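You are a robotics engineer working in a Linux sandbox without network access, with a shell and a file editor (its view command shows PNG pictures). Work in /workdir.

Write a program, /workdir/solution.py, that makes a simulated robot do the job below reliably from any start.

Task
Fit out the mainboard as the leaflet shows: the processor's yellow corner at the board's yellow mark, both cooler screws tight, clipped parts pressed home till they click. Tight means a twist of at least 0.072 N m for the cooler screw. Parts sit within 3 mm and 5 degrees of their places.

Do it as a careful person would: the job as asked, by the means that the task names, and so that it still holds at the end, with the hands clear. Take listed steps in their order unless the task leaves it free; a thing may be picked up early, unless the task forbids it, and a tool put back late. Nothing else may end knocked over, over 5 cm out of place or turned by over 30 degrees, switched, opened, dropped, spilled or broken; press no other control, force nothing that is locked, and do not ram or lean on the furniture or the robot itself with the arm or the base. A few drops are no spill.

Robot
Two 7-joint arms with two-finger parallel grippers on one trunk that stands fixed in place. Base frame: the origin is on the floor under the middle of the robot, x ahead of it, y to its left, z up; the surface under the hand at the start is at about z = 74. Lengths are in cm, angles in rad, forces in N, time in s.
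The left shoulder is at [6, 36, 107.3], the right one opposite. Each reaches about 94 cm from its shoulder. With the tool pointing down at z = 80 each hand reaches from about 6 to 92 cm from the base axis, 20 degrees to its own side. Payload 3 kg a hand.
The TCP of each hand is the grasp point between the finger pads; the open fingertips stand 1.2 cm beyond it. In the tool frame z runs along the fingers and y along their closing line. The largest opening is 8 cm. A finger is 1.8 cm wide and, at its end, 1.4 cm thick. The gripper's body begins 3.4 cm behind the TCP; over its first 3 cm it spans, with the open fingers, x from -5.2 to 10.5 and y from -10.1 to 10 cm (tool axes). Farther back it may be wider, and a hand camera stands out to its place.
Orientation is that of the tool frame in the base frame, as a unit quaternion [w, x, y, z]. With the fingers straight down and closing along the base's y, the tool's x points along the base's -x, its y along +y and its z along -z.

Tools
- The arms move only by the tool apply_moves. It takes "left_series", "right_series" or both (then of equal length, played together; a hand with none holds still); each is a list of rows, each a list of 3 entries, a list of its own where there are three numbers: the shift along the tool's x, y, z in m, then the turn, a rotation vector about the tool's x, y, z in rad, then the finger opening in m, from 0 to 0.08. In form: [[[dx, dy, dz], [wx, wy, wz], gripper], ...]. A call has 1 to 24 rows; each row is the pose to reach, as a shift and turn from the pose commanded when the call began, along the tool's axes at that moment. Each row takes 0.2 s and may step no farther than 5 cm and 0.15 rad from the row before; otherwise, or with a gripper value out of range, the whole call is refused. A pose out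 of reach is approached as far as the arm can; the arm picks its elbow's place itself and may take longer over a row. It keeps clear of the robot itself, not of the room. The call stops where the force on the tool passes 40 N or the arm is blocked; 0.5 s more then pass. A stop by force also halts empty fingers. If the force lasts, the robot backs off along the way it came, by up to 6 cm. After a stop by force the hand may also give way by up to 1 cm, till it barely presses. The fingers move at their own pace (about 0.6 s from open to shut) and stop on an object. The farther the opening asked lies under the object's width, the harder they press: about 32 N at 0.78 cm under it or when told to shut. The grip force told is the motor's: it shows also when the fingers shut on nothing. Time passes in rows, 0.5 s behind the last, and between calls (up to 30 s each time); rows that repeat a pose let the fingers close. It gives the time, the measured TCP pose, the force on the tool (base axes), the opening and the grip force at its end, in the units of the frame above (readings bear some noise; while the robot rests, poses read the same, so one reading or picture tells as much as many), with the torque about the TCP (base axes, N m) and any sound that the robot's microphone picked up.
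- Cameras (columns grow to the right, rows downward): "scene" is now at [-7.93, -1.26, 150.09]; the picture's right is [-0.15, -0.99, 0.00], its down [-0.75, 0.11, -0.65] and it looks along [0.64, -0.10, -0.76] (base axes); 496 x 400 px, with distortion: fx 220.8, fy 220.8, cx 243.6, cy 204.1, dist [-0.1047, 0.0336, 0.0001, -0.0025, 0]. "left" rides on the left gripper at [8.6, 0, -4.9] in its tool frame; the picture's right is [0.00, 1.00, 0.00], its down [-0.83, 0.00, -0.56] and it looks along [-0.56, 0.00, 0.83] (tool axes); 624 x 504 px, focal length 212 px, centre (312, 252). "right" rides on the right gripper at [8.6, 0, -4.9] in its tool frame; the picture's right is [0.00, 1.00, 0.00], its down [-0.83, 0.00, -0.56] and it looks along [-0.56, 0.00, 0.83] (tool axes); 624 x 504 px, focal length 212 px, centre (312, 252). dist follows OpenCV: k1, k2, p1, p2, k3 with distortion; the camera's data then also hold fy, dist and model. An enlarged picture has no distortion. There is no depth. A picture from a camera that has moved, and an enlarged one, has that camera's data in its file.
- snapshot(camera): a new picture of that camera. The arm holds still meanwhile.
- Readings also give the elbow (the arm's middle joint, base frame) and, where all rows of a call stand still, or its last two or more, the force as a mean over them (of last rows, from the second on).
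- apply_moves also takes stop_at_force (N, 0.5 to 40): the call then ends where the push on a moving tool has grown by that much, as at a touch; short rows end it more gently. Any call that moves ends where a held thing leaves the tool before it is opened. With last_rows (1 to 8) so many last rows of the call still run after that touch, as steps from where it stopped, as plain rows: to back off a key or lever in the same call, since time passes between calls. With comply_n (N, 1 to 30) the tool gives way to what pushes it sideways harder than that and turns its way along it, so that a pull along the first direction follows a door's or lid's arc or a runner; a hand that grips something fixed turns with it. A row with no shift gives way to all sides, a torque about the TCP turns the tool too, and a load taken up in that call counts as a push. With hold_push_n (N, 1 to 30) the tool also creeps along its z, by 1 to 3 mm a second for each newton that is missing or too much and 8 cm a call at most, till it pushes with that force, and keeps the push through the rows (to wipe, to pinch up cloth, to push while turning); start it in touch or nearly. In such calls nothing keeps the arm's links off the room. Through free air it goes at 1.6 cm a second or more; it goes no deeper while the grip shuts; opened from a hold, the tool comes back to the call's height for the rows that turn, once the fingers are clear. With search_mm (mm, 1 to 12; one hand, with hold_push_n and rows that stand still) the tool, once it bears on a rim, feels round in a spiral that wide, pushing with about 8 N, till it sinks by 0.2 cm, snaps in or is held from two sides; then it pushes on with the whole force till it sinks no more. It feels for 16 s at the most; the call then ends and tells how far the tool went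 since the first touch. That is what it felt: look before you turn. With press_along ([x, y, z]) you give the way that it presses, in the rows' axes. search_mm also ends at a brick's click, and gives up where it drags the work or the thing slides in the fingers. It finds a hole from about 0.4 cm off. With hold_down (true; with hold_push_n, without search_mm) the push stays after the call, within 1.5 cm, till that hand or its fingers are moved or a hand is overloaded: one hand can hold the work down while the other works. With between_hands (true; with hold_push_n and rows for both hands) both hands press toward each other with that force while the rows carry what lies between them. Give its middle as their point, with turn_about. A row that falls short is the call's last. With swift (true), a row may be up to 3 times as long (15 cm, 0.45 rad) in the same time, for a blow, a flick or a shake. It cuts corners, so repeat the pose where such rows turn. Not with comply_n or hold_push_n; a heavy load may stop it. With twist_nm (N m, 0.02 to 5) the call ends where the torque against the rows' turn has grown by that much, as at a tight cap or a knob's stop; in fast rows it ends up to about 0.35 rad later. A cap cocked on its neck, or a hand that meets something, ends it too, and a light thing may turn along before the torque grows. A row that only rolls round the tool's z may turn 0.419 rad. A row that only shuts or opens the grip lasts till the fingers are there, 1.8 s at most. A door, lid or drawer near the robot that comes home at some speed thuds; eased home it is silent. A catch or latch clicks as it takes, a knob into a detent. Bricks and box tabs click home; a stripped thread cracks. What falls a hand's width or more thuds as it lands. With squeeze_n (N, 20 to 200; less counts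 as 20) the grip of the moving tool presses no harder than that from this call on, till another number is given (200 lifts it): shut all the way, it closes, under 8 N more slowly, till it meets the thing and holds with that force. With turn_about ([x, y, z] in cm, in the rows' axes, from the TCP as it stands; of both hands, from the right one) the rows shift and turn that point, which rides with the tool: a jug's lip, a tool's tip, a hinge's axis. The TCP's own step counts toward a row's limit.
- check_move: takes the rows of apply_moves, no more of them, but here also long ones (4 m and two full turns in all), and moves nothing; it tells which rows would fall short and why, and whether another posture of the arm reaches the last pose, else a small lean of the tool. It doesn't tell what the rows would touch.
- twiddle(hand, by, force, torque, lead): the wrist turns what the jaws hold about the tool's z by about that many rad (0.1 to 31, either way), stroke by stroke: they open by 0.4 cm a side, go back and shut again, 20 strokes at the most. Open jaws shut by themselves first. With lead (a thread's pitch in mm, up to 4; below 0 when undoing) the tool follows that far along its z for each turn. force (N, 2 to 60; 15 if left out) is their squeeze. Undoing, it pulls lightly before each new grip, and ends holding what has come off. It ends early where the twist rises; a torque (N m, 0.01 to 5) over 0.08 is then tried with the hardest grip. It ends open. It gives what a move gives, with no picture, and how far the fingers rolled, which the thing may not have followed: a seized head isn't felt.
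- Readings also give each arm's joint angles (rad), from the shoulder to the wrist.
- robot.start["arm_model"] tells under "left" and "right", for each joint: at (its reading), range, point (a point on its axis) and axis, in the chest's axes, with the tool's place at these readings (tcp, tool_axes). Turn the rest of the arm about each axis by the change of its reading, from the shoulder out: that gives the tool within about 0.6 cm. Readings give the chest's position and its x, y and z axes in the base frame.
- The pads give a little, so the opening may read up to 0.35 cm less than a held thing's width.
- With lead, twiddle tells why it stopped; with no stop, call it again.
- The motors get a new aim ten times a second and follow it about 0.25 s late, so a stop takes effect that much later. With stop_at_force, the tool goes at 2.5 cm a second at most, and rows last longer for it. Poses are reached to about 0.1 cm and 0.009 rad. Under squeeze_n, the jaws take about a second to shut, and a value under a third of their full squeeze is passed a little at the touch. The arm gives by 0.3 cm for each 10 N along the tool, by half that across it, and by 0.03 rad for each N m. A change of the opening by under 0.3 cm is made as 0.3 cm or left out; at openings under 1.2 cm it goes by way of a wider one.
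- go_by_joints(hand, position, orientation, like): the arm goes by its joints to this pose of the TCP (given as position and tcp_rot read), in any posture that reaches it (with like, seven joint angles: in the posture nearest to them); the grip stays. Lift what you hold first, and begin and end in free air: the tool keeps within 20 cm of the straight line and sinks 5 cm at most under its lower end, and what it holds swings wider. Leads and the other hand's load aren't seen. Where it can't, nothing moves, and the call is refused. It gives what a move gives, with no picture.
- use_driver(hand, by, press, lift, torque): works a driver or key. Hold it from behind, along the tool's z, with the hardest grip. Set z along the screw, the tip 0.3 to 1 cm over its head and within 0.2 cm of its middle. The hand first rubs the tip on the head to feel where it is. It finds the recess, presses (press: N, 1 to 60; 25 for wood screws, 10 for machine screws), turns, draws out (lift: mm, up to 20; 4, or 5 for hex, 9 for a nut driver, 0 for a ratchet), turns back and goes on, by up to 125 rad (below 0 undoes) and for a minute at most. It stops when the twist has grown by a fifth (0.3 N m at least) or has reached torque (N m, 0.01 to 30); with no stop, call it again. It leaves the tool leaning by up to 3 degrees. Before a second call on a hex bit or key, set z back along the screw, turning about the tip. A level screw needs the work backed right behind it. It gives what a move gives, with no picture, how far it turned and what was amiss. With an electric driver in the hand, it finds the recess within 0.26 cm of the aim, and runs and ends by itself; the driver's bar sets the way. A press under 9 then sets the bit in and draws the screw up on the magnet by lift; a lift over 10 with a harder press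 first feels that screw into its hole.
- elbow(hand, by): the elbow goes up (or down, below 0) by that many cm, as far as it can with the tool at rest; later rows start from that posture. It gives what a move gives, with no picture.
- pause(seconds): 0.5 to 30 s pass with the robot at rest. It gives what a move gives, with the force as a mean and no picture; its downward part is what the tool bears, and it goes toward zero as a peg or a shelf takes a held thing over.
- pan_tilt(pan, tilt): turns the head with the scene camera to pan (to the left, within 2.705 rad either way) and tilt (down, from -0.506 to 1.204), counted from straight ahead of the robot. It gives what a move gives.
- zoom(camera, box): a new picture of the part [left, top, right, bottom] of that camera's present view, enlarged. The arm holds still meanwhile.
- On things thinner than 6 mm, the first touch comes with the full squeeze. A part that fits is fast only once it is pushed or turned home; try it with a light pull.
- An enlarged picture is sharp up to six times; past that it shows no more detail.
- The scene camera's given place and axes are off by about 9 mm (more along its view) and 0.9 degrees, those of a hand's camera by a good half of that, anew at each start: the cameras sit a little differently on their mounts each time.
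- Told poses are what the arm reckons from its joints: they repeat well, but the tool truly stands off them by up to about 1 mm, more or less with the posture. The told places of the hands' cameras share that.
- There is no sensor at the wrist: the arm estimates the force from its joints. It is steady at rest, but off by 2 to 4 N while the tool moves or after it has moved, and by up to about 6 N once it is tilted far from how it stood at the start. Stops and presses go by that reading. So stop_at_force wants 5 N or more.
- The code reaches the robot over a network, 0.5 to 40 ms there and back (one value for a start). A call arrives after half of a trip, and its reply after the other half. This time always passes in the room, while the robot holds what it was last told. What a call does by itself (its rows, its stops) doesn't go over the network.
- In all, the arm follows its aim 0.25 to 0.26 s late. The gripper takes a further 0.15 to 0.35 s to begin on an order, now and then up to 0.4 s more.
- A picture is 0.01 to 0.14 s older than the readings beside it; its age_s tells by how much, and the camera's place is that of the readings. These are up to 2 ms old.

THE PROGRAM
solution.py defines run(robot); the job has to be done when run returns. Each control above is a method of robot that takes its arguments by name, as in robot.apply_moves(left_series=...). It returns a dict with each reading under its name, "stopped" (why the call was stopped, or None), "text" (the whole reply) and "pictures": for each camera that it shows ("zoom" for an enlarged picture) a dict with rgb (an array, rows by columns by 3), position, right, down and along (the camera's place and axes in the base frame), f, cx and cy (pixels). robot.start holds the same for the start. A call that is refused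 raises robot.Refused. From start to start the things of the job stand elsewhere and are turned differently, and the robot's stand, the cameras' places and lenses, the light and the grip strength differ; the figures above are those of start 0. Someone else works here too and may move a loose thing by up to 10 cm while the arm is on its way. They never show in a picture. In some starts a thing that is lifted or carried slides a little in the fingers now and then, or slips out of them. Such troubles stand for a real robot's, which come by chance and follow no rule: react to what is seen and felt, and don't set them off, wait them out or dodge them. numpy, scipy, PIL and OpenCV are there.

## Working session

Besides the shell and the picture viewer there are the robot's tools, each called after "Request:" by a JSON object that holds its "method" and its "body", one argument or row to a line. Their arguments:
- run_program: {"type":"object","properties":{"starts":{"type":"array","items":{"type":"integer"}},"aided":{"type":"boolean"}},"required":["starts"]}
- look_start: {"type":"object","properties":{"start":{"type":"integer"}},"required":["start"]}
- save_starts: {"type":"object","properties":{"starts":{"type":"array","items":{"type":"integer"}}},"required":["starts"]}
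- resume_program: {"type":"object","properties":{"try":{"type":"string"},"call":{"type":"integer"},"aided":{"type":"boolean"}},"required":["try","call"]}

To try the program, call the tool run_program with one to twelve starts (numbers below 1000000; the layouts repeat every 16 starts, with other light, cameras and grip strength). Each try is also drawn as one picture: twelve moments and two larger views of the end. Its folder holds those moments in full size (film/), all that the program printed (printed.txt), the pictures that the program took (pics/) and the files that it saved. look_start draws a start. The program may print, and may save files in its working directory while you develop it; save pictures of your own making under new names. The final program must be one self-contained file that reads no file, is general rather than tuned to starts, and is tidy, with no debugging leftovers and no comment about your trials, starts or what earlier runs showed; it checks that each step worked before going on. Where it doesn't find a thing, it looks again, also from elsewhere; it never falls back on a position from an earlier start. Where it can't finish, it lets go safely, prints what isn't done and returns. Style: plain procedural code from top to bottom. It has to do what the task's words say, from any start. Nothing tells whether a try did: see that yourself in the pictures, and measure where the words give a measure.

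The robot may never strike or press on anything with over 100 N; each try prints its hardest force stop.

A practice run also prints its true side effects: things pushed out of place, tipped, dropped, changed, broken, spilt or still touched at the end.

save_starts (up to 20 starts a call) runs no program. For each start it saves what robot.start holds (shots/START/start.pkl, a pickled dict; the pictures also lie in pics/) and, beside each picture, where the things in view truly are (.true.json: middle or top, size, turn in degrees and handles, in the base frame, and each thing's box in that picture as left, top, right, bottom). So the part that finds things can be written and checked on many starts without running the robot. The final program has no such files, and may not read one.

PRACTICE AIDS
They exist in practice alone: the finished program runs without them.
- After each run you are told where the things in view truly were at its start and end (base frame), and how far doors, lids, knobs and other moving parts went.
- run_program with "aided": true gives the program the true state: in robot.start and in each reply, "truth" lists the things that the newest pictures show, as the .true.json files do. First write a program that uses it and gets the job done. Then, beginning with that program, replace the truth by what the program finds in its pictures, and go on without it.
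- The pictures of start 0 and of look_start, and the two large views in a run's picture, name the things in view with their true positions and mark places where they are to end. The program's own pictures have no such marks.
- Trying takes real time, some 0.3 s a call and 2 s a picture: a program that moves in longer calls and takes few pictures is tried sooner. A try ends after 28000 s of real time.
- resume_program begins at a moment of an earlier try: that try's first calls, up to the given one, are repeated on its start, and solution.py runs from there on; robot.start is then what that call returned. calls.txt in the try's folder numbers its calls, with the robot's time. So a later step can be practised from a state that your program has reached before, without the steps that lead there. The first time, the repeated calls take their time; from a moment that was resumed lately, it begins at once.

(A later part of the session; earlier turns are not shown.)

```bash
cd /workdir; cat src/j_screws.py src/k_run.py src/e_look.py src/f_locate.py
```

```text
# ---------------------------------------------------------------- the screws

def sight_tip(hand):
    """Measures where the held driver's tip is; the driver may have tipped in the fingers."""
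    view = photograph(hand, apply(held_pose(hand), [0, 0, 6]), 4)
    check_holds()
    starts = [view.tool @ turn("y", pitch) @ S.held[hand][1] for pitch in (0, -1.3, 1.3, -2.6, 2.6, -4, 4)]
    spread = np.array([0.1, 0.1, 0.05, 0.01, 0.02, 0.01])
    fits = [refine("driver", [view], start, start, spread, view.tool, reach=0.3) for start in starts]
    found, match = max(fits, key=lambda found: found[1] + 0.1 * (found is fits[0]))
    keep("tip", view, pose=found, name="driver")  #dbg
    print("tip", six(inverse(held_pose(hand)) @ found), [round(f[1], 2) for f in fits])  #dbg
    if match > 0.4:
        S.held[hand] = "driver", inverse(view.tool) @ found


def draw_out(hand, weight):
    """Takes the push and the twist off the bit, which else sticks in the screw's head."""
    move(hand, raised(S.aim[hand], 0.5))
    for _ in range(3):
        tip = shift(*held_pose(hand)[:3, 3])
        move(hand, tip @ turn("z", 1.5) @ inverse(tip) @ S.aim[hand])
        move(hand, raised(S.aim[hand], 0.3))
        print("draw", brief(S.reading, {hand + "_series": 0}))  #dbg
        if S.reading[hand + "_force"][2] > weight - 4.5:
            break
    move(hand, raised(S.aim[hand], 2), 0.5)


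def tighten(hand, name):
    """Drives a screw in till it has sunk and the driver's clutch clicks."""
    heads = PARTS[name].seats @ shift(z=1.35)
    head = heads[strain_at(hand, S.things["board"] @ heads, 0, 0).argmin()]
    bring_over(hand, head, 4)
    for aside in 0.15 * ROUND_ABOUT[:6]:
        sight_tip(hand)
        settle(hand, over_seat(hand, head @ shift(*aside), 0.5), 0.06)
        checkpoint("drive")  #dbg
        S.sounds, lowest, weight = "", np.inf, S.reading[hand + "_force"][2]
        for _ in range(6):
            push_down(hand, 12, 12)
            height = off_seat(hand, head)[2, 3]
            print("drive", six(off_seat(hand, head)), brief(S.reading, {hand + "_series": 0}))  #dbg
            if "click" in S.sounds or height > lowest - 0.03 or height < -1.3:
                break
            lowest = height
        if "click" in S.sounds and height < -0.38:
            S.tight.append(name)
        draw_out(hand, weight)
        if name in S.tight:
            return
        sight_board(hand, head[:3, 3])
    del S.seats[name]
    raise Trouble(f"the {name} does not get tight")


def return_driver(hand):
    """Puts the driver back into its stand, turned as it stood if that can be done."""
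    yaws = np.arange(-180, 180, 10)
    for attempt in range(4):
        place = driver_places(yaws)[(strain_at(hand, driver_places(yaws), 0.6, 0.3) + np.abs(yaws)).argmin()]
        travel(hand, goal_for(hand, raised(place, 8)))
        view = photograph(hand, middle_of("stand"), 14)
        keep("stand", view, pose=S.things["stand"])  #dbg
        if renew("stand", [view]):
            continue
        sight_tip(hand)
        settle(hand, goal_for(hand, raised(place, 6.9)), 0.08)
        move(hand, goal_for(hand, raised(place, -0.2)), 0.5, stop_at_force=7)
        if attempt and held_pose(hand)[2, 3] > place[2, 3] + 1.5:
            push_down(hand, 9, 4, search_mm=8)
            move(hand, raised(tool(hand), place[2, 3] - 0.2 - held_pose(hand)[2, 3]), 0.5, stop_at_force=7)
        print("driver back", six(inverse(place) @ held_pose(hand)))  #dbg
        if held_pose(hand)[2, 3] < place[2, 3] + 1.5:
            release(hand, obstacles())
            return put("driver", place)
        move(hand, raised(tool(hand), 1.5), 0.7)
    raise Trouble("the driver does not go back into its stand")


def driver_stands():
    return "driver" in S.things and S.things["driver"][2, 2] > 0.99 and S.things["driver"][2, 3] < TABLE + 2.2


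def tighten_screws():
    """Fetches the electric driver, tightens both screws and puts it back, with new attempts after a mishap."""
    for _ in range(6):
        try:
            recover()
            for name in SCREWS:
                install(name)
            if len(S.tight) == 2 and driver_stands():
                return
            locate("driver")
            if driver_stands():
                S.in_stand = inverse(S.things["stand"]) @ S.things["driver"]
            plan = plan_driver()
            pick("driver", plan, rise=8)
            for name in SCREWS:
                if name not in S.tight:
                    tighten(plan.hand, name)
            return return_driver(plan.hand)
        except Trouble as trouble:
            print("Trying again:", trouble)
            trouble_seen(trouble)  #dbg
    raise Trouble("the work with the driver could not be finished")


# ---------------------------------------------------------------- the job

def get_ready():
    """Finds all things, with new attempts if that fails."""
    for _ in range(3):
        try:
            return prepare()
        except Trouble as trouble:
            print("Looking again:", trouble)
            trouble_seen(trouble)  #dbg
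    raise Trouble("the things could not be found")


def clear_hands():
    """Sets down whatever is still held, and takes the hands away from the work."""
    for hand in HANDS:
        for step in (let_go, set_down_here):
            try:
                if S.held[hand]:
                    step(hand)
            except Trouble as trouble:
                print("While letting go:", trouble)
    for hand in HANDS:
        try:
            park(hand)
        except Trouble as trouble:
            print("While drawing back:", trouble)


def run(robot):
    start_up(robot)
    try:
        get_ready()
        for name in PARTS:
            install(name)
            checkpoint(name)  #dbg
            if name == SCREWS[-1]:
                tighten_screws()
                checkpoint("tight")  #dbg
    except Trouble as trouble:
        print("Giving up:", trouble)
        say("Giving up:", trouble)  #dbg
    clear_hands()
    undone = [f"{name} not fitted" for name in PARTS if name not in S.seats]
    undone += [f"{name} not tight" for name in SCREWS if name not in S.tight]
    undone += ["driver not in its stand"] * (not driver_stands())
    print("Not done: " + ", ".join(undone) if undone else "All parts are fitted and both screws are tight.")
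    say(S.calls, undone or "ALL DONE")  #dbg

# ---------------------------------------------------------------- looking

def photograph(hand, target, half):
    """An enlarged picture that shows half cm all round the target."""
    rest()
    plain = S.plain[hand]
    size = np.array(plain.rgb.shape[1::-1])
    local = apply(inverse(tool(hand) @ S.mount[hand]), target)
    span = size * np.clip(half * plain.f * np.linalg.norm(local) / max(local[2], 1) ** 2 / size[1], 1 / 14, 0.499)
    middle = np.clip(pixels(plain, local), span, size - span)
    reply = call("zoom", camera=hand, box=np.round(np.append(middle - span, middle + span)).astype(int).tolist())
    return as_view(hand, reply["pictures"]["zoom"])


def view_pose(hand, target, distance, yaw, lean, ahead):
    """The tool's pose whose camera sees the target from this distance, ahead degrees off the tool's z."""
    rotation = turn("z", yaw) @ turn("y", -lean) @ DOWN
    eye = target - distance * apply(rotation @ turn("y", -ahead), [0, 0, 1])
    return shift(*(eye - apply(rotation, S.mount[hand][:3, 3]))) @ rotation


def view_poses(hand, target, distance, around, lean):
    """Poses in reach that see the target, turned by about around degrees from the usual one; the best first."""
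    options = [(abs(more) / 40 + abs(leaning - lean) / 20 + abs(ahead - 18) / 18 + 4 * (farther - 1),
                view_pose(hand, target, distance * farther, outward(hand, target) + around + more, leaning, ahead))
               for more in (0, -25, 25, -50, 50, -80, 80) for leaning in {lean, 0, 15, 30}
               for ahead in (4, 18, 32) for farther in (1, 1.3, 1.7)]
    poses = np.array([pose for _, pose in sorted(options, key=lambda option: option[0])])
    angles, room = postures(hand, poses)
    return poses[(room > 0.15) & (gaps(poses, carried(hand), obstacles()) > 2) & (arm_gaps(hand, angles) > 1)]


def look_at(target, distance, half, around=0, lean=0, hands=HANDS):
    """Looks at the target with the nearest hand that is free and gets there."""
    for hand in sorted(hands, key=lambda hand: np.linalg.norm(shoulder(hand) - target)):
        for pose in [] if S.held[hand] else view_poses(hand, target, distance, around * side_of(hand), lean)[:4]:
            try:
                travel(hand, pose)
                return photograph(hand, target, half)
            except NoWay:
                continue
    raise NoWay("no camera can be brought near")


def start_up(robot):
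    S.robot, S.reading, S.models, S.things = robot, robot.start, {}, {}
    S.sounds, S.seats, S.lost, S.tight, S.tried, S.doubt = "", {}, {}, [], [], False
    S.random, S.in_stand = np.random.default_rng(0), IN_STAND
    S.arms, S.chest = robot.start["arm_model"], shift(*robot.start["chest position"])
    S.chest[:3, :3] = np.transpose(robot.start["chest axes"])
    S.opening, S.held = dict.fromkeys(HANDS, 8.0), dict.fromkeys(HANDS)
    S.aim, S.resting, S.mount = {hand: tool(hand) for hand in HANDS}, True, {}
    S.balance = {hand: np.ones(3, np.float32) for hand in HANDS}
    S.plain = {hand: as_view(hand, robot.start["pictures"][hand]) for hand in HANDS}
    for hand in HANDS:
        picture = robot.start["pictures"][hand]
        told = shift(*picture["position"])
        told[:3, :3] = Rotation.from_matrix(np.transpose([picture[k] for k in ("right", "down", "along")])).as_matrix()
        S.mount[hand] = inverse(tool(hand)) @ told


def in_sight(name, view, pose):
    """Whether enough of a thing in this pose would show in the picture to tell."""
    model, eye = model_of(name), camera(view)[:3, 3]
    points = apply(pose, model.edge[visible_edges(model, apply(inverse(pose), eye), model.cores)])
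    return covered(points, eye, joined(fingers_in(view), obstacles(name, "holder"))).mean() < 0.65


def clear_match(name):
    """The share of its edges that shows a thing to be where it was fitted."""
    return 0.58 if name in SCREWS + CARDS + ("driver",) else 0.72


def yellow_corner(view, pose, match):
    """The processor's pose, turned so that the yellow corner is at its -x, -y; a poor match if that does not show."""
    image = cv2.GaussianBlur(view.rgb.astype(np.float32), (0, 0), 2) * S.balance[view.hand]
    poses = [pose @ turn("z", 90 * k) for k in range(4)]
    red, green, blue = image[cells(image, project(view, [apply(p, [-1.25, -1.25, 0.44]) for p in poses]))].T
    yellow = (np.minimum(red, green) - blue) / (red + 10)
    print("yellow", yellow)  #dbg
    return poses[yellow.argmax()], match if yellow.max() > np.sort(yellow)[-2] + 0.15 else min(match, 0.4)


def put(name, pose):
    """Notes where a thing is. The board takes the parts on it along."""
    if name in SCREWS and abs(pose[2, 2]) < 0.9:
        pose = pose @ turn("z", np.degrees(np.arctan2(-pose[2, 1], -pose[2, 0])))  # its x points down
    if name == "frame" and pose[2, 2] < 0:
        pose = pose @ shift(z=0.7) @ turn("x", 180)  # it looks the same from both sides
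    S.things[name] = pose
    if name == "board":
        S.things.update({part: pose @ seat for part, seat in S.seats.items()})


def levelled(pose):
    return flat(*pose[:3, 3], heading(pose))


def inspect(name, pose, level=True):
    """Looks from close by whether the thing is near this pose. Gives the pose that fits best and its match.

    If the thing is thought to rest level, one picture may do.
    """
    model = model_of(name)
    target, views, found, match = apply(pose, model.middle), [], pose, 0
    if name == "board":
        match = match_dots(look_at(target, 20, 9), pose, 1.5)
        return (levelled(match[0]), 1) if match else (pose, 0)
    for around, lean, freedom in ((0, 0, LEVEL if level else FREE), (-70, 20, FREE)):
        try:
            views.append(look_at(target, 11 + model.radius, 1.2 * model.radius + 2, around, lean))
        except NoWay:
            break
        guess = pose
        if name in SCREWS and pose[2, 2] < 0.9 and level:
            guess = [*search(name, blanked(views, known(name)), target, 2.5)[0], pose][0]
        found, match = fit(name, views, guess, 0.1 if name in SCREWS else 0.4, freedom)
        keep(name, views[-1], pose=found)  #dbg
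        print("inspect", name, show(pose), show(found), round(match, 2), likeness(name, views, found[None], 0.05))  #dbg
        if name == "processor" and found[2, 2] > 0.3:
            found, match = yellow_corner(views[-1], found, match)
        if match < 0.25 or match > clear_match(name) and level and name != "video card":
            break
    return found, match


def candidates(name, views, near, radius):
    """The poses near a point at which the views suggest the thing to rest as usual, the likeliest first."""
    if name not in SCREWS:
        carriers = {"processor": "rest", "driver": "stand"}.get(name, "holder" if name in CARDS else None)
        poses, scores = search(name, blanked(views, known(name, carriers)), near, radius)
        return list(poses[scores > 0.55][:3])
    lying = [shift(*place[:2]) @ shift(-0.65) @ POSTURES["screw"][0] for place in specks(views)]
    standing = [S.things["block"] @ shift(x, 0, 0.8) for x in (-1.8, 1.8)]
    if "cooler" in S.seats:
        standing += [S.things["board"] @ PARTS[screw].seats[0] for screw in SCREWS]
    return [pose for pose in lying[:3] + standing + lying[3:10] if np.linalg.norm(pose[:2, 3] - near[:2]) < radius]


def is_other(name, pose):
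    """Whether this is where the other thing of the same kind is."""
    return any(np.linalg.norm(apply(pose, model_of(name).middle) - middle_of(other)) < 1.2
               for other in known(name) if other[:-1] == name[:-1])


def look_for(name, views, near, radius, last):
    """Inspects the places that the views suggest. Gives the best pose and its match."""
    poses = [(pose, True) for pose in candidates(name, views, near, radius)]
    if last is not None and name != "board":
        poses += [(pose, False) for pose in search(name, blanked(views, []), near, radius, 48, last)[0][:5]]
        poses.sort(key=lambda pair: -likeness(name, views, pair[0][None], 0.04 * model_of(name).radius)[0] - 0.1 * pair[1])
    best = None, 0
    for pose, level in [pair for pair in poses if not is_other(name, pair[0])][:8 if name in SCREWS else 4]:
        S.things[name] = pose
        found, match = inspect(name, pose, level)
        del S.things[name]
        if match > best[1] and not is_other(name, found):
            best = found, match
        if best[1] > max(clear_match(name), 0.68):
            break
    return best


def look_round(point, radius):
    """Views from up to three sides of all that lies round a point."""
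    views, turned = [], S.random.uniform(-20, 20)
    for around, lean in ((0, 0), (-70, 20), (-40, -20)):
        try:
            views.append(look_at(point, 16 + radius, radius, turned + around, lean))
            keep("wide", views[-1])  #dbg
        except NoWay:
            continue
    return views


def locate(name):
    """Measures where a thing is. If it is not where it was, looks round that place and then everywhere."""
    if name in S.things:
        pose, match = inspect(name, S.things[name], S.things[name][2, 2] > 0.999 or name in SCREWS + CARDS)
        if match > clear_match(name):
            return put(name, pose)
        S.lost[name] = S.things.pop(name)
        renew_stock()
    last, size = S.lost.get(name), model_of(name).radius
    near = middle_of("block") if last is None else np.append(apply(last, model_of(name).middle)[:2], TABLE + 1)
    for radius in ([] if last is None else [10 + size]) + [100]:
        views = look_round(near, radius) if radius < 100 else renew_stock()
        pose, match = look_for(name, views, near, radius, last)
        if match > 0.85 * clear_match(name):
            S.lost.pop(name, None)
            return put(name, pose)
    raise Trouble(f"the {name} is not to be seen")


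def prepare():
    """Finds all things, and how the cameras sit on the hands."""
    S.things = {}
    views = survey()
    balance_white(views)
    S.table_edge = table_edge(views)
    boards = search("board", blanked(views, []))[0]
    if not len(boards):
        raise Trouble("the board is not to be seen")
    S.things["board"] = boards[0]
    take_stock(views)
    S.things = {"board": find_board_and_mounts(S.things["board"])}
    take_stock(views)
    S.survey = views  #dbg
    checkpoint("stock")  #dbg
    for pose in candidates(SCREWS[0], views, middle_of("block"), 35):
        missing = [name for name in SCREWS if name not in S.things]
        if missing and not is_other(missing[0], pose):
            pose, match = inspect(missing[0], pose)
            if match > clear_match(missing[0]) and not is_other(missing[0], pose):
                put(missing[0], pose)
```

```bash
cd /workdir; cat src/d_see.py
```

```text
# ---------------------------------------------------------------- pictures

def as_view(hand, picture):
    return SimpleNamespace(hand=hand, tool=tool(hand), width=width(hand), rgb=picture["rgb"], f=picture["f"],
                           centre=np.array([picture["cx"], picture["cy"]]), maps=[],
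                           open=np.ones(picture["rgb"].shape[:2], np.uint8))


def camera(view):
    """The camera's pose; its z looks ahead."""
    return view.tool @ S.mount[view.hand]


def pixels(view, local):
    """The pixels of points that are given in the camera's frame."""
    return view.centre + view.f * local[..., :2] / np.maximum(local[..., 2:], 0.5)


def project(view, points):
    return pixels(view, apply(inverse(camera(view)), points))


def in_picture(view, spots, margin=0):
    return ((spots >= margin) & (spots < np.array(view.rgb.shape[1::-1]) - margin)).all(-1)


def on_level(view, spots, z):
    """Where the pixels' rays meet the height z."""
    eye = camera(view)
    rays = np.append((spots - view.centre) / view.f, np.ones(spots.shape[:-1] + (1,)), -1) @ eye[:3, :3].T
    return eye[:3, 3] + rays * ((z - eye[2, 3]) / np.minimum(rays[..., 2], -0.05))[..., None]


def sharpness(view, point):
    """Pixels to a cm at this point."""
    return view.f / max(apply(inverse(camera(view)), point)[2], 3)


def step_up(value, edge, softness):
    return np.clip((value - edge) / softness + 0.5, 0, 1)


def colour_maps(view):
    """A pyramid of maps: how much each pixel looks like each of the COLOURS, and its edge's direction."""
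    if not view.maps:
        image = cv2.GaussianBlur(view.rgb.astype(np.float32), (0, 0), 0.8) * S.balance[view.hand]
        red, green, blue = cv2.split(image)
        a, b, value = red - (green + blue) / 2, (green - blue) * 0.866, image.max(2)
        saturation, hue = np.hypot(a, b) / (value + 10), np.degrees(np.arctan2(b, a))
        plain = 1 - step_up(saturation, 0.2, 0.12)
        value = value / np.percentile(value[plain >= np.percentile(plain, 70)], 65)
        across, down = cv2.Sobel(image, -1, 1, 0) / 8, cv2.Sobel(image, -1, 0, 1) / 8
        slope = np.sqrt((across ** 2 + down ** 2).mean(2)) + 1e-3
        weight = slope / (slope ** 2 + 9) / np.sqrt(slope ** 2 + 9)
        maps = [(1 - step_up(np.abs((hue - h + 180) % 360 - 180), 9 if abs(h) < 50 else 20, 8))
                * step_up(saturation, 0.22, 0.14) for h in HUES.values()]
        for name in ("orange", "gold"):
            maps[COLOURS.index(name)] *= step_up(saturation, 0.45, 0.15)
        for name in ("brown", "wood"):
            maps[COLOURS.index(name)] *= 1 - step_up(saturation, 0.55, 0.15)
        maps += [plain * (1 - step_up(value, 0.68, 0.3)), plain * step_up(value, 1.17, 0.25),
                 plain * step_up(value, 1.12, 0.25), 0.5 * plain,
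                 plain * step_up(cv2.GaussianBlur(slope, (0, 0), 2), 2.5, 3),
                 weight * (across ** 2 - down ** 2).mean(2), weight * 2 * (across * down).mean(2)]
        level = np.dstack(maps).astype(np.float32)
        for k in range(6):
            scaled = level.copy()
            scaled[..., -2:] /= np.linalg.norm(level[..., -2:], axis=2, keepdims=True) + 0.7 / 1.6 ** k
            view.maps.append(scaled.astype(np.float16))
            level = cv2.pyrDown(level)
    return view.maps


def cells(image, spots):
    spots = spots.astype(int)
    return spots[..., 1].clip(0, image.shape[0] - 1), spots[..., 0].clip(0, image.shape[1] - 1)


def look_up(view, level, spots, channel):
    maps = colour_maps(view)[level]
    return maps[(*cells(maps, spots / 2 ** level + 0.5 * (level > 0)), channel)] * view.open[cells(view.open, spots)]


def likeness(name, views, poses, blur):
    """How well the thing's colours and edges agree with the pictures in each of the poses, from 0 to 2."""
    model = model_of(name)
    sums = np.zeros((len(poses), 4))
    for view in views:
        local = inverse(camera(view)) @ poses
        middles = local[:, :3, :3] @ model.middle + local[:, :3, 3]
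        reach = model.radius * view.f / np.maximum(middles[:, 2:], 3)
        shown = in_picture(view, pixels(view, middles), -0.5 * reach) & (middles[:, 2] > 3)
        if not shown.any():
            continue
        level = int(np.clip(np.round(np.log2(blur * view.f / np.median(middles[shown, 2]))), 0, 5))
        sights = (np.einsum("ni,nij->nj", -middles, local[:, :3, :3]) @ SIGHTS.T).argmax(1)
        for sight in np.unique(sights[shown]):
            these = np.flatnonzero(shown & (sights == sight))
            axes, origin = local[these, :3, :3].transpose(0, 2, 1), local[these, None, :3, 3]
            edges, faces = (points[:70 if len(poses) > 3000 else None] for points in model.sketch[sight])
            spots = pixels(view, model.face[faces] @ axes + origin)
            seen = in_picture(view, spots)
            sums[these, 0] += (look_up(view, level, spots, model.colour[faces]) * seen).sum(1) / max(len(faces), 1)
            sums[these, 1] += seen.sum(1) / max(len(faces), 1)
            points = model.edge[edges] @ axes + origin
            spots = pixels(view, points)
            u, v = np.moveaxis(pixels(view, points + 0.01 * model.tangent[edges] @ axes) - spots, -1, 0)
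            seen = in_picture(view, spots)
            agree = (v * v - u * u) * look_up(view, level, spots, -2) - 2 * u * v * look_up(view, level, spots, -1)
            sums[these, 2] += (agree / (u * u + v * v + 1e-9) * seen).mean(1)
            sums[these, 3] += seen.mean(1)
    return sums[:, 0] / np.maximum(sums[:, 1], 0.8) + sums[:, 2] / np.maximum(sums[:, 3], 0.8)


LEVEL = np.array([1, 1, 0, 0, 0, 1])  # the freedom of a thing that rests on the table
FREE = np.ones(6)


def jiggled(name, poses, count, blur, freedom, axes=np.eye(4)):
    """For each pose, itself and others near it, moved along and about the given axes."""
    model = model_of(name)
    steps = S.random.normal(size=(len(poses), count, 6)) * freedom * np.repeat([blur, 1.3 * blur / model.radius], 3)
    steps[:, 0] = 0
    turns = Rotation.from_rotvec(steps[..., 3:].reshape(-1, 3) @ axes[:3, :3].T).as_matrix()
    result = np.repeat(poses[:, None], count, 1)
    middles = result[..., :3, :3] @ model.middle + result[..., :3, 3] + steps[..., :3] @ axes[:3, :3].T
    result[..., :3, :3] = turns.reshape(len(poses), count, 3, 3) @ result[..., :3, :3]
    result[..., :3, 3] = middles - result[..., :3, :3] @ model.middle
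    return result


def best_distinct(name, poses, scores, count, gap):
    """The indices of the best poses that differ from each other."""
    model = model_of(name)
    marks = (model.middle + np.diag(model.half)) @ poses[:, :3, :3].transpose(0, 2, 1) + poses[:, None, :3, 3]
    left, chosen = np.argsort(-scores)[:2000], []
    while len(left) and len(chosen) < count:
        chosen.append(left[0])
        left = left[np.linalg.norm(marks[left] - marks[left[0]], axis=2).max(1) > gap]
    return chosen


def climb(name, views, poses, blurs, freedom=LEVEL, axes=np.eye(4), count=24):
    """Improves the best of the guessed poses at ever finer blur; gives poses and scores, best first."""
    scores = likeness(name, views, poses, blurs[0])
    for blur in blurs:
        poses = poses[best_distinct(name, poses, scores, count, 2.5 * blur)]
        for scale in (1, 0.7, 0.5, 0.35):
            near = jiggled(name, poses, 6 + 6 * int(np.count_nonzero(freedom)), blur * scale, freedom, axes)
            scores = likeness(name, views, near.reshape(-1, 4, 4), blur).reshape(near.shape[:2])
            poses, scores = near[np.arange(len(near)), scores.argmax(1)], scores.max(1)
        count = max(4, count // 2)
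    order = best_distinct(name, poses, scores, count, 2.5 * blurs[-1])
    return poses[order], scores[order]


def guesses(name, views, postures, count, wanted):
    """Random poses that put a coloured point of the thing on a pixel of that colour.

    The postures are poses at the origin. wanted tells for points on the table whether to look there.
    """
    model = model_of(name)
    poses = []
    for colour in np.unique(model.colour):
        spots = []
        for view in views:
            weights = colour_maps(view)[1][..., colour] * view.open[::2, ::2]
            rows_, columns = np.nonzero(weights > 0.4)
            spots.append(np.column_stack([columns, rows_]) * 2.0 + 0.5)
        spots = [s[wanted(on_level(view, s, TABLE + 1))] for view, s in zip(views, spots)]
        share = count / len(np.unique(model.colour)) / max(1, sum(map(len, spots)))
        for view, found in zip(views, spots):
            number = int(share * len(found))
            if number:
                yaws = np.tile(np.eye(4), (number, 1, 1))
                yaws[:, :3, :3] = Rotation.from_euler("z", S.random.uniform(0, 2 * np.pi, (number, 1))).as_matrix()
                turned = yaws @ np.array(postures)[S.random.integers(len(postures), size=number)]
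                points = S.random.choice(model.face[model.colour == colour], number)
                points = np.einsum("nij,nj->ni", turned[:, :3, :3], points) + turned[:, :3, 3]
                turned[:, :2, 3] += (on_level(view, S.random.choice(found, number), points[:, 2]) - points)[:, :2]
                poses.append(turned)
    return np.concatenate(poses) if poses else np.zeros((0, 4, 4))


def find_edges(image, spots, normals, reach):
    """The offset of the nearest clear edge along each normal, in pixels, and its contrast."""
    offsets = np.arange(-reach - 1, reach + 1.01, 0.5)
    profile = 0
    for sideways in (-1.5, 0, 1.5):
        grid = (spots + sideways * normals[:, ::-1] * [1, -1])[:, None] + offsets[:, None] * normals[:, None] - 0.5
        profile = profile + cv2.remap(image, grid.astype(np.float32), None, cv2.INTER_LINEAR,
                                      borderMode=cv2.BORDER_REPLICATE) / 3
    slope = np.linalg.norm(profile[:, 2:] - profile[:, :-2], axis=-1)
    before, middle, after = slope[:, :-2], slope[:, 1:-1], slope[:, 2:]
    peaks = middle * (middle >= before) * (middle > after)
    best = np.arange(len(spots)), (np.sqrt(peaks) * np.exp(-1.4 * (offsets[2:-2] / reach) ** 2)).argmax(1)
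    bend = np.minimum(before - 2 * middle + after, -1e-6)
    return offsets[2:-2][best[1]] + np.clip(0.25 * (before - after) / bend, -0.5, 0.5)[best], peaks[best]


def placed(boxes, pose):
    return pose @ boxes[0], boxes[1]


def joined(*groups):
    return np.concatenate([g[0] for g in groups]), np.concatenate([g[1] for g in groups])


def fingers_in(view):
    poses, halves = hand_boxes(view.width)
    return view.tool @ poses[:7], halves[:7]


def refine(name, views, pose, prior, spread, pivot, others=None, reach=0.15):
    """Fits the thing's edges to the pictures. Gives the pose and the share of its edges that were found.

    The pose may leave the prior by about the spread, along and about the pivot's axes.
    """
    model = model_of(name)
    images = [cv2.GaussianBlur(view.rgb.astype(np.float32), (0, 0), 0.8) for view in views]
    seen = []
    for view in views:
        eye = camera(view)[:3, 3]
        chosen = np.flatnonzero(visible_edges(model, apply(inverse(pose), eye), model.cores))
        points = apply(pose, model.edge[chosen])
        clear = in_picture(view, project(view, points), 6) & (points[:, 2] > TABLE - 0.1)
        hiding = fingers_in(view)
        seen.append(chosen[clear & ~covered(points, eye, joined(hiding, others) if others else hiding)])
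    if sum(map(len, seen)) < 20:
        return pose, 0.0
    for stage in reach * np.array([1, 0.7, 0.5, 0.35, 0.25, 0.25]):
        slopes, misses, weights, limits = [], [], [], []
        for view, image, chosen in zip(views, images, seen):
            if len(chosen) == 0:
                continue
            points = apply(pose, model.edge[chosen])
            spots = project(view, points)
            along = unit(project(view, apply(pose, model.edge[chosen] + 0.01 * model.tangent[chosen])) - spots)
            normals = along[:, ::-1] * [1, -1]
            scale = sharpness(view, points.mean(0))
            span = np.ceil(max(2.5, stage * scale) * 2) / 2
            offsets, contrast = find_edges(image, spots, normals, span)
            slope = np.column_stack([((project(view, points + 0.001 * axis) - spots) * normals).sum(1) * 1000
                                     for axis in pivot[:3, :3].T])
            slopes.append(np.hstack([slope, np.cross(apply(inverse(pivot), points), slope)]))
            misses.append(offsets)
            weights.append(np.minimum(contrast / 10, 1) * (contrast > 2.2))
            limits.append(np.tile([span / 4, max(1.2, 0.025 * scale)], (len(chosen), 1)))
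        slopes, misses, weights, limits = map(np.concatenate, (slopes, misses, weights, limits))
        away = six_of(inverse(pivot) @ pose @ inverse(prior) @ pivot)
        firmness = np.diag(max(10, len(misses) / 25) / np.square(spread))
        step = np.zeros(6)
        for _ in range(8):
            weighted = slopes.T * weights / (1 + ((misses - slopes @ step) / limits[:, 0]) ** 2)
            step = np.linalg.solve(weighted @ slopes + firmness, weighted @ misses - firmness @ away)
        pose = pivot @ nudge(step) @ inverse(pivot) @ pose
    found = (np.abs(misses - slopes @ step) < limits[:, 1]) & (weights > 0)
    ways = np.abs(model.tangent[np.concatenate(seen)]).argmax(1)
    return pose, float(np.average(found, weights=np.bincount(ways)[ways] ** -0.5))  # a rare direction tells more


# ---------------------------------------------------------------- the board's dots

def gold_dots(view, board):
    """The pixels of small yellow spots."""
    red, green, blue = cv2.split(view.rgb.astype(np.float32))
    yellow = (red + green) / 2 - blue
    size = max(0.058 * sharpness(view, on_level(view, np.array(view.rgb.shape[1::-1]) / 2, board[2, 3])), 0.9)
    peak = cv2.GaussianBlur(yellow, (0, 0), size) - cv2.GaussianBlur(yellow, (0, 0), 2.2 * size)
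    v, u = np.nonzero((peak == cv2.dilate(peak, np.ones((int(2 * size) * 2 + 1,) * 2))) & (peak > 3))
    inner = in_picture(view, np.column_stack([u, v]), 3 * size + 2)
    u, v = u[inner], v[inner]
    du, dv = (peak[v, u + 1] - peak[v, u - 1]) / 2, (peak[v + 1, u] - peak[v - 1, u]) / 2
    uu, vv = peak[v, u + 1] + peak[v, u - 1] - 2 * peak[v, u], peak[v + 1, u] + peak[v - 1, u] - 2 * peak[v, u]
    uv = (peak[v + 1, u + 1] + peak[v - 1, u - 1] - peak[v + 1, u - 1] - peak[v - 1, u + 1]) / 4
    bend = uu * vv - uv * uv
    spots = np.column_stack([u - (vv * du - uv * dv) / (bend + 1e-9), v - (uu * dv - uv * du) / (bend + 1e-9)])
    return spots[bend > 0.15 * (uu + vv) ** 2] + 0.5


def match_dots(view, board, doubt):
    """Pairs the picture's dots with the board's, if the board is within doubt cm of this pose.

    Gives the board's pose as this picture shows it, and the paired dots and pixels; or None.
    """
    spots = gold_dots(view, board)
    found = apply(inverse(board), on_level(view, spots, board[2, 3]))[:, :2]
    spots, found = (a[(np.abs(found) < 12 + doubt).all(1)] for a in (spots, found))
    if len(spots) < 7:
        return None
    best, middle, bins = 0, found.mean(0), np.arange(-doubt, doubt + 0.05, 0.05)
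    for scale in 1 + 0.01 * np.arange(-int(3 * doubt), int(3 * doubt) + 1):
        for angle in 0.7 * np.arange(-int(3 * doubt), int(3 * doubt) + 1):
            moved = middle + scale * (found - middle) @ turn("z", angle)[:2, :2].T
            offsets = (DOTS[None, :, :2] - moved[:, None]).reshape(-1, 2)
            votes = np.histogram2d(*offsets[(np.abs(offsets) < doubt).all(1)].T, bins=[bins, bins])[0]
            votes = cv2.GaussianBlur(votes, (0, 0), 1.2, borderType=cv2.BORDER_CONSTANT)
            if votes.max() > best:
                best, aligned = votes.max(), moved + bins[list(np.unravel_index(votes.argmax(), votes.shape))] + 0.025
    if not best:
        return None
    gaps, nearest = cKDTree(DOTS[:, :2]).query(aligned)
    paired, six = gaps < 0.15, np.zeros(6)
    pivot, scale = board @ shift(*middle), sharpness(view, apply(board, [*middle, 0]))
    spread = doubt * np.array([0.5, 0.5, 0.3, 0.006, 0.006, 0.02])

    def moved_board(six):
        return pivot @ nudge(six) @ inverse(pivot) @ board

    def misses(six):
        seen = project(view, apply(moved_board(six), DOTS[nearest[paired]]))
        return np.append((seen - spots[paired]) / (0.01 * scale), six / spread)

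    for gate in (0.1, 0.06, 0.04):
        if paired.sum() < 7:
            return None
        six = least_squares(misses, six, loss="soft_l1", x_scale=spread).x
        gaps, nearest = cKDTree(project(view, apply(moved_board(six), DOTS))).query(spots)
        paired = gaps < gate * scale
    if paired.sum() < max(7, 0.25 * len(spots)):
        return None
    return moved_board(six), DOTS[nearest[paired]], spots[paired]


def calibrate(matches, board):
    """Finds how each camera sits on its hand from the dots in several views. Gives the board's pose."""
    spread = np.concatenate([[0.7] * 3, [0.015] * 3] * 2 + [[3, 3, 0.05, 0.0005, 0.0005, 0.2]]
                            + [[0.025] * 3 + [0.001] * 3] * len(matches))

    def misses(unknown):
        sixes = unknown.reshape(-1, 6)
        result = [unknown / spread]
        for (view, dots, spots), slack in zip(matches, sixes[3:]):
            eye = camera(view) @ nudge(sixes[HANDS.index(view.hand)]) @ nudge(slack)
            result.append((pixels(view, apply(inverse(eye) @ board @ nudge(sixes[2]), dots)) - spots).ravel() / 0.4)
        return np.concatenate(result)

    sixes = least_squares(misses, 0 * spread, x_scale=spread).x.reshape(-1, 6)
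    S.mount = {hand: S.mount[hand] @ nudge(six) for hand, six in zip(HANDS, sixes)}
    return board @ nudge(sixes[2])
```

```bash
cd /workdir; cat src/f_find.py; cat dev/hooks.py dev/off.py dev/build.py dev/d.sh dev/v.py
```

```text
# ---------------------------------------------------------------- finding the things

UPRIGHT_CARD = shift(z=TABLE + 0.6)
POSTURES = {  # how each thing may rest, apart from its place and its turn about the vertical
    "board": [shift(z=TABLE + 1.6)],
    "leaflet": [shift(z=TABLE + 0.4) @ turn("y", 30)],
    "processor": [shift(z=TABLE + 1.5)],
    "driver": [shift(z=TABLE + 0.65)],
    "screw": [shift(z=TABLE + 0.17) @ turn("y", 75)],
    "memory": [UPRIGHT_CARD],
    "network card": [UPRIGHT_CARD],
    "video card": [UPRIGHT_CARD] + [shift(z=TABLE + 0.4 + 1.9 * np.sin(np.radians(abs(lean)))) @ turn("x", lean)
                                    for lean in (25, 50, 70, 90, 90, 90)],
}
ON_TABLE = {"screw": POSTURES["screw"], "video card": [shift(z=TABLE + 1.97) @ turn("x", 90)], "memory": [],
            "network card": []}  # how a thing is laid on the bare table, if not upright
IN_HOLDER = {"memory 1": flat(-1, -10.4, 0.6, -90), "memory 2": flat(-1, -6, 0.6, -90),
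             "network card": shift(-1.4, 0.64, 0.6), "video card": shift(-2.4, 8.66, 0.6)}
IN_STAND = shift(4.2, 0, 0.65)
CARDS, SCREWS = tuple(IN_HOLDER), ("screw 1", "screw 2")


def middle_of(name):
    return apply(S.things[name], model_of(name).middle)


def balance_white(views):
    """Takes the table for grey."""
    for hand in HANDS:
        colours = np.concatenate([view.rgb[::6, ::6].reshape(-1, 3) for view in views if view.hand == hand]) + 1.0
        S.balance[hand] = (1 / np.median(colours / colours.mean(1, keepdims=True), 0)).astype(np.float32)


def table_edge(views):
    """The x at which the table begins."""
    xs = np.arange(15, 60, 0.25)
    points = np.stack(np.broadcast_arrays(xs[:, None], np.arange(-55, 56, 2), TABLE), -1)
    rises = []
    for view in views:
        near, far = (project(view, points + [dx, 0, 0]) for dx in (-1.5, 1.5))
        grey = np.log(view.rgb.mean(2) + 5)
        rise = grey[cells(grey, far)] - grey[cells(grey, near)]
        rises.append(np.where(in_picture(view, near) & in_picture(view, far), rise.clip(-0.3, 0.3), np.nan))
    rises = np.hstack(rises)
    return xs[(np.nansum(rises, 1) / (np.isfinite(rises).sum(1) + 10)).argmax()]


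def blanked(views, names):
    """The views with the floor, the fingers and the named things wiped out."""
    signs = np.array([(x, y, z) for x in (-1, 1) for y in (-1, 1) for z in (-1, 1)])
    copies = []
    for view in views:
        spots = np.stack(np.meshgrid(*map(np.arange, view.rgb.shape[1::-1])), -1)[::4, ::4]
        mask = (on_level(view, spots, TABLE)[..., 0] > S.table_edge - 1).astype(np.uint8)
        mask = cv2.resize(mask, view.rgb.shape[1::-1])
        for pose, half in zip(*joined(fingers_in(view), *[boxes_of(name) for name in names if name in S.things])):
            corners = project(view, apply(pose, signs * (half + 0.15))).clip(-5000, 5000)
            cv2.fillConvexPoly(mask, cv2.convexHull(corners.astype(np.int32)), 0)
        copies.append(SimpleNamespace(**{**vars(view), "open": mask}))
    return copies


def blurs_for(name, views, point, coarsest):
    finest = max(0.8 / max(sharpness(view, point) for view in views), 0.012 * model_of(name).radius)
    return np.geomspace(max(coarsest, finest), finest, 4)


def resting(name, pose, height=TABLE):
    """The pose with the thing's middle over the origin and its lowest point at this height."""
    model = model_of(name)
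    return shift(*-apply(pose, model.middle)[:2], height - apply(pose, model.edge)[:, 2].min()) @ pose


def tumbled(name, last):
    """Postures in which a thing may have landed: as it last was or on any side, aslant, on top of things."""
    sides = [np.eye(4), turn("x", 180), turn("x", 90), turn("x", -90), turn("y", 90), turn("y", -90)]
    depths = np.repeat(model_of(name).half[::-1], 2)
    sides = [side for side, depth in zip(sides, depths) if depth < 2.1 * depths.min()]
    sides = POSTURES["screw"] if name in SCREWS else sides + [last] * (len(sides) // 2)
    return [resting(name, spin(S.random.normal(size=3) * S.random.choice([0, 0.1, 0.25])) @ sides[k % len(sides)],
                    TABLE + S.random.choice([0, 0, 1.6, 1.6, 2.3, S.random.uniform(0, 5.5)])) for k in range(300)]


def search(name, views, near=(60, 0), within_=100.0, count=24, last=None):
    """Looks for a thing near a point; with its last pose, in any posture. Gives poses and scores, best first."""
    def wanted(points):
        return np.hypot(*(points[:, :2] - near[:2]).T) < within_

    model = model_of(name)
    if last is None:
        poses = guesses(name, views, POSTURES.get(name.rstrip(" 12"), [shift(z=TABLE)]), 6000, wanted)
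    else:
        poses = guesses(name, views, tumbled(name, last), 40000, wanted)
    if name == "leaflet":
        poses = poses[(poses[:, 1, 1] > 0.7) & (poses[:, 0, 3] > near[0] - 22)]  # it faces the robot
    if not len(poses):
        return poses, np.zeros(0)
    blurs = blurs_for(name, views, poses[:, :3, 3].mean(0), 0.14 * model.radius)
    return climb(name, views, poses, blurs, LEVEL if last is None else FREE, count=count)


def known(*left_out):
    return [name for name in S.things if name not in left_out and name not in [h[0] for h in S.held.values() if h]]


def find_holder(views):
    """Finds the card holder by the memory sticks in it, and takes the cards to stand in their places."""
    sticks = search("memory", blanked(views, known()), count=64)[0]
    poses = np.concatenate([sticks @ inverse(IN_HOLDER[name]) for name in ("memory 1", "memory 2")])
    scores = likeness("holder", views, poses, 0.3)
    for name in ("memory 1", "memory 2"):
        scores += likeness(name, views, poses @ IN_HOLDER[name], 0.3)
    S.things["holder"] = climb("holder", views, poses[[scores.argmax()]], [0.2, 0.1])[0][0]
    for name in ("memory 1", "memory 2", "network card"):
        S.things[name] = S.things["holder"] @ IN_HOLDER[name]


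def specks(views):
    """The places of small things that lie on the bare table, the clearest first."""
    found = []
    for view in blanked(views, known()):
        grey = np.log(cv2.GaussianBlur(view.rgb.astype(np.float32).mean(2), (0, 0), 0.8) + 8)
        rough = np.abs(grey - cv2.GaussianBlur(grey, (0, 0), 3)).clip(0, 0.15)
        speck = (cv2.GaussianBlur(rough, (0, 0), 4) - 1.7 * cv2.GaussianBlur(rough * view.open, (0, 0), 12))
        speck *= cv2.erode(view.open, np.ones((9, 9)), borderValue=0)
        v, u = np.nonzero((speck == cv2.dilate(speck, np.ones((15, 15)))) & (speck > 0.004))
        found += zip(speck[v, u], on_level(view, np.column_stack([u, v]), TABLE + 0.4))
    places = []
    for _, place in sorted(found, key=lambda pair: -pair[0]):
        if S.table_edge + 2.5 < place[0] < 100 and all(np.linalg.norm(place - other) > 2 for other in places):
            places.append(place)
    return places


def take_stock(views):
    """Gives each thing the place where it most likely is."""
    for name in ("stand", "holder", "leaflet", "video card", "block", "rest", "frame", "low sink", "tall sink",
                 "drive sink", "chipset sink", "fan", "cooler"):
        if name == "holder":
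            find_holder(views)
            continue
        region = {"video card": lambda: (middle_of("holder"), 28),
                  "leaflet": lambda: (middle_of("board") + [35, 0, 0], 28)}.get(name, tuple)()
        poses, scores = search(name, blanked(views, known(name, "holder" if name == "video card" else "")), *region)
        print(name, np.round(scores[:3], 2), show(poses[0]))  #dbg
        if not len(poses):
            raise Trouble(f"the {name} is not to be seen")
        S.things[name] = poses[0]
        if name == "stand":
            poses = np.array([poses[0], poses[0] @ turn("z", 180)])
            S.things[name] = poses[likeness("driver", views, poses @ IN_STAND, 0.4).argmax()]
            S.things["driver"] = S.things[name] @ IN_STAND
    S.things["processor"] = raised(S.things["rest"], 1.5)


def renew(name, views):
    """Notes the thing's new place if the views show it to have moved; tells whether they do."""
    old, radius = S.things[name], model_of(name).radius
    alike = [other for other in known(name) if other[:-1] == name[:-1]]
    poses = search(name, blanked(views, ["board"] + alike), middle_of(name), 12 + radius)[0]
    if not len(poses):
        return False
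    new = poses[0] @ turn("z", 180 * (name == "stand" and apart(old, poses[0])[1] > 90))
    if np.diff(likeness(name, views, np.array([old, new]), 0.05 * radius)) < 0.35:
        return False
    print("moved", name, show(old), show(new))  #dbg
    S.things[name] = new
    return True


def renew_stock():
    """Surveys the table for loose things that have moved. Gives the views."""
    views = survey()
    for name in known("board", "leaflet", *SCREWS, *S.seats):
        renew(name, views)
    S.doubt = False
    return views


def survey():
    """Pictures of the whole table from high up."""
    views = []
    for hand, y, xs in (("right", -40, (32, 50, 66)), ("left", 36, (32, 50, 66)), ("left", 0, (66, 50, 32))):
        for x in xs:
            travel(hand, shift(x + 8.6, y, 108) @ turn("y", -15 if x > 60 else 0) @ DOWN)
            views.append(as_view(hand, call("zoom", camera=hand, box=[156, 30, 468, 282])["pictures"]["zoom"]))
            keep("survey", views[-1])  #dbg
    return views


def find_board_and_mounts(board):
    """Looks at the board from several sides with each camera."""
    matches = []
    for hand in HANDS[::-1]:
        for around, lean in ((0, 0), (-60, 20), (-120, 0), (-30, -25)):
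            view = look_at(board[:3, 3], 20, 8, around, lean, [hand])
            match = match_dots(view, board, 1.5)
            print(hand, around, lean, match and (show(match[0]), len(match[1])), joints(hand))  #dbg
            keep("board", view)  #dbg
            if match:
                matches.append((view, *match[1:]))
    if min(sum(view.hand == hand for view, _, _ in matches) for hand in HANDS) < 2:
        raise Trouble("the board's dots are not to be seen")
    return calibrate(matches, board)


def fit(name, views, pose, doubt, freedom=LEVEL):
    """Fits a thing that is within about doubt cm of the pose to close views. Gives its pose and its match."""
    model = model_of(name)
    blurs = blurs_for(name, views, apply(pose, model.middle), doubt)
    starts = climb(name, views, jiggled(name, pose[None], 300, doubt, freedom)[0], blurs, freedom, count=8)[0][:3]
    spread = np.where(freedom, np.repeat([0.5, 0.5 / model.radius], 3), [0.02, 0.02, 0.04, 0.002, 0.002, 0.002])
    others = obstacles(name, "holder") if S.things else None
    fits = [refine(name, views, start, start, spread, shift(*apply(start, model.middle)), others, 3 * blurs[-1])
            for start in [pose, *starts]]
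    return max(fits, key=lambda found: found[1] + 0.06 * (found is fits[0]))

# ---- dev hooks
import pickle as _pk, time as _tm, os as _os, glob as _gl, traceback as _tb
np.set_printoptions(precision=3, suppress=True, linewidth=170)
LOG = []
S.calls = 0
def dump(name='log.pkl'): _pk.dump(LOG, open(name, 'wb'))
def show(p): return '(%.2f %.2f %.2f y%.1f t%.1f)'%(*p[:3,3],heading(p),np.degrees(np.arccos(max(-1,min(1,p[2,2])))))
def six(p): return '[%.2f %.2f %.2f | %.1f %.1f %.1f]'%(*p[:3,3],*np.degrees(rotation_vector(p)))
def _plain(v): return SimpleNamespace(**{**vars(v),'maps':[]})
def keep(tag,v,**kw):
    LOG.append(dict(tag=tag,view=_plain(v),mount=dict(S.mount),balance=dict(S.balance),things=dict(S.things),held=dict(S.held),call=S.calls,table_edge=getattr(S,"table_edge",30),truth=getattr(S,"truth",None),**kw));return v
def checkpoint(tag):
    d={k:v for k,v in vars(S).items() if k not in ('robot','models','reading')}
    if 'survey' in d: d['survey']=[_plain(v) for v in d['survey']] if tag in('stock','prepared') else []
    _pk.dump((tag,S.reading['time_s'],S.reading['left_position'],S.reading['right_position'],d),open('state_%s_%d.pkl'%(tag.replace(' ','_'),S.calls),'wb'));print('CHECKPOINT',tag,S.calls,S.reading['time_s'],'cpu %.0f'%_tm.process_time())
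def restore(robot,path):
    tag,t,l,r,d=_pk.load(open(_gl.glob('/workdir/runs/'+path)[0],'rb'))
    S.sounds,S.seats,S.lost,S.tight,S.tried,S.doubt,S.in_stand='',{},{},[],[],False,IN_STAND
    vars(S).update(d);S.robot=robot;S.reading=robot.start;S.models={}
    print('RESTORED',tag,t,robot.start['time_s'],l,robot.start['left_position'])
say=print
_dbg=open('debug.txt','w')
def print(*a,**k): say('%d:'%S.calls,*a,file=_dbg,flush=True)
def brief(r,args):
    h=[x for x in HANDS if x+'_series' in args or args.get('hand')==x]
    return ' '.join('%s f%s tq%s w%.2f g%.0f'%(x[0],r[x+'_force'],r[x+'_wrist_torque'],r[x+'_grip_width'],r[x+'_gripper_force']) for x in h).replace(', ',',')+' | '+'|'.join(l.replace('the force on the tool changed by as much as was asked; the commanded pose now lies on the row\'s line, as far along as the tool got','FORCE') for l in r['text'].split('\n') if not l.startswith(('left_','right_','chest','head pan','time_s','left joints','right joints')))
class Enough(Exception): pass
S.troubles=0;MAX_TROUBLES=6
def trouble_seen(t):
    say(S.calls,t);S.troubles+=1
    if S.troubles>=MAX_TROUBLES: raise Enough
def guarded(f):
    def run(robot):
        try: f(robot)
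        except Enough: say('enough')
        except Exception: say(S.calls,_tb.format_exc()[-500:]);print(_tb.format_exc())
        finally: dump()
    return run
run=guarded(run)
_TN={'board':'bare mainboard','processor':'processor','frame':'socket frame','cooler':'processor cooler','tall sink':'tall regulator heat sink','low sink':'low regulator heat sink','chipset sink':'chipset heat sink','drive sink':'drive heat sink','screw':'cooler screw','fan':'cooler fan','memory':'memory stick','video card':'video card','network card':'network card'}
_seen={};_call0=call
def call(name,**a):
    r=_call0(name,**a)
    T=r.get('truth')
    if T and name=='zoom':
        T=[t for t in (T['things'] if isinstance(T,dict) else T) if 'centre' in t and 'yaw' in t]
        S.truth=T
        for h in HANDS:
            if S.held[h]:
                n,g=S.held[h];k=n.rstrip(' 12');p=tool(h)@g;m=apply(p,model_of(n).middle)
                c=[t for t in T if t['name']==_TN.get(k) or (k=='driver' and 'electric' in t['name'] and 'stand' not in t['name'])]
                if c:
                    t=min(c,key=lambda t:np.linalg.norm(t['centre']-m))
                    print('TRUE held',n,'off(tool)',(tool(h)[:3,:3].T@(t['centre']-m)).round(2),'in tool',apply(inverse(tool(h)),t['centre']).round(2),'yaw',t['yaw'],'tilt',t['tilt'],'belief',show(p))
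        hn=[_TN.get(x[0].rstrip(' 12')) for x in S.held.values() if x]
        for t in T:
            if t['name'] in hn: continue
            old=_seen.setdefault(t['name'],[]);c=np.array([*t['centre'],t['yaw']/10,t['tilt']/10])
            if old and min(abs(c-o).max() for o in old)>0.35 and (len(old)>1 or t['name'] not in('cooler screw','memory stick')): print('TRUE moved',t['name'],t['centre'],t['yaw'],t['tilt'],'first',old[0])
            if not old or min(abs(c-o).max() for o in old)>0.35: old.append(c)
    return r
import sys,pickle,glob,time
sys.path.insert(0,'/workdir/dev')
from build import source
exec(compile(source(),'SRC','exec'))
np.set_printoptions(precision=3,suppress=True,linewidth=170)
def load(run): return pickle.load(open(glob.glob(f'/workdir/runs/{run}/log.pkl')[-1],'rb'))
def mont(ims,cols,out='/tmp/a.png',sc=1,gam=0.75,labels=None):
    h=max(i.shape[0] for i in ims);w=max(i.shape[1] for i in ims)
    rows=(len(ims)+cols-1)//cols
    M=np.zeros((rows*h,cols*w,3),np.uint8)
    for i,im in enumerate(ims):
        im=(255*(np.clip(im,0,255)/255.)**gam).astype(np.uint8).copy()
        if im.ndim==2: im=np.dstack([im]*3)
        if labels: cv2.putText(im,str(labels[i]),(4,24),0,0.55/sc,(255,255,0),2)
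        M[(i//cols)*h:(i//cols)*h+im.shape[0],(i%cols)*w:(i%cols)*w+im.shape[1]]=im
    if sc!=1: M=cv2.resize(M,None,fx=sc,fy=sc,interpolation=cv2.INTER_AREA)
    cv2.imwrite(out,M[...,::-1])
def oldview(l):
    T=l.get('tool')
    if T is None: T=shift(*l['pose'][0]);T[:3,:3]=l['pose'][1]
    q=Rotation.from_matrix(T[:3,:3]).as_quat();h=l['hand']
    S.reading={h+'_tcp_rot':[q[3],*q[:3]],h+'_position':T[:3,3],h+'_grip_width':l.get('g',8)}
    v=as_view(h,l['cam']);v.tag=l['tag'];v.truth=l.get('truth');return v
def fresh():
    CAM=shift(8.6,0,-4.9);CAM[:3,:3]=np.array([[0,1,0],[-0.8264,0,-0.563],[-0.563,0,0.8264]]).T;S.mount={h:CAM.copy() for h in HANDS};S.balance={h:np.ones(3,np.float32) for h in HANDS};S.random=np.random.default_rng(0)
S.models={};fresh()
def draw(v,items,im=None,col=(255,0,255),r=1):
    im=v.rgb.copy() if im is None else im
    for n,p in items:
        m=model_of(n);e=visible_edges(m,apply(inverse(p),camera(v)[:3,3]),m.cores)
        for u in project(v,apply(p,m.edge[e])):
            if abs(u).max()<2000: cv2.circle(im,(int(u[0]*4-2),int(u[1]*4-2)),int(r*3),col,-1,shift=2)
    return im
def show(p): return '(%.2f %.2f %.2f y%.1f t%.1f)'%(*p[:3,3],heading(p),np.degrees(np.arccos(min(1,p[2,2]))))
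def six(p): return '[%.2f %.2f %.2f | %.1f %.1f %.1f]'%(*p[:3,3],*np.degrees(rotation_vector(p)))
def state(path):
    d=pickle.load(open(glob.glob('/workdir/runs/'+path)[0],'rb'))[-1];vars(S).update(d)
def ray(v,uv):
    c=camera(v);return c[:3,3],unit(c[:3,:3]@np.append((np.array(uv)-v.centre)/v.f,1))
def tri(*obs):
    A=0;b=0
    for v,uv in obs:
        o,d=ray(v,uv);M=np.eye(3)-np.outer(d,d);A=A+M;b=b+M@o
    p=np.linalg.solve(A,b);return p,[np.linalg.norm(np.cross(p-ray(v,uv)[0],ray(v,uv)[1])).round(3) for v,uv in obs]
import sys,glob
def source():
    s=''.join(open(f).read() for f in sorted(glob.glob('/workdir/src/*.py')))
    return s.replace('@DOTS@',open('/workdir/dev/dots.txt').read())
if __name__=='__main__':
    s=source()
    for a in sys.argv[1:]: s+=open(f'/workdir/dev/{a}.py').read()
    open('/workdir/solution.py','w').write(s)
    compile(s,'solution.py','exec')
#!/bin/bash
# d.sh run from to
awk -F: -v a=$2 -v b=$3 '$1+0>=a && $1+0<=b' /workdir/runs/$1*/debug.txt | grep -v -E "unwind|CHECKPOINT|apply_moves.*FORCE" | sed 's/ inf//g' | cut -c1-${4:-170}
exec(open('/workdir/dev/off.py').read())
# usage: v.py "run:tags|call ranges;run:..." [cols] [scale] [raw]
ims=[];labels=[]
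for spec in sys.argv[1].split(';'):
    run,sel=(spec.split(':')+[''])[:2];L=load(run+'*')
    if sel and sel[0].isdigit():
        R=[tuple(map(int,(r.split('-')*2)[:2])) for r in sel.split(',')];L=[l for l in L if any(a<=l['call']<=b for a,b in R)]
    elif sel: L=[l for l in L if l['tag'] in sel.split(',')]
    for l in L:
        S.mount=l['mount'];v=l['view']
        it=[(l.get('name',l['tag']),l['pose'])] if l.get('pose') is not None else []
        it+=l.get('more',[])
        ims.append(draw(v,it,r=1) if len(sys.argv)<5 else v.rgb);labels.append('%d %s'%(l['call'],l['tag']))
mont(ims,int(sys.argv[2]) if len(sys.argv)>2 else 4,sc=float(sys.argv[3]) if len(sys.argv)>3 else .5,labels=labels)
```

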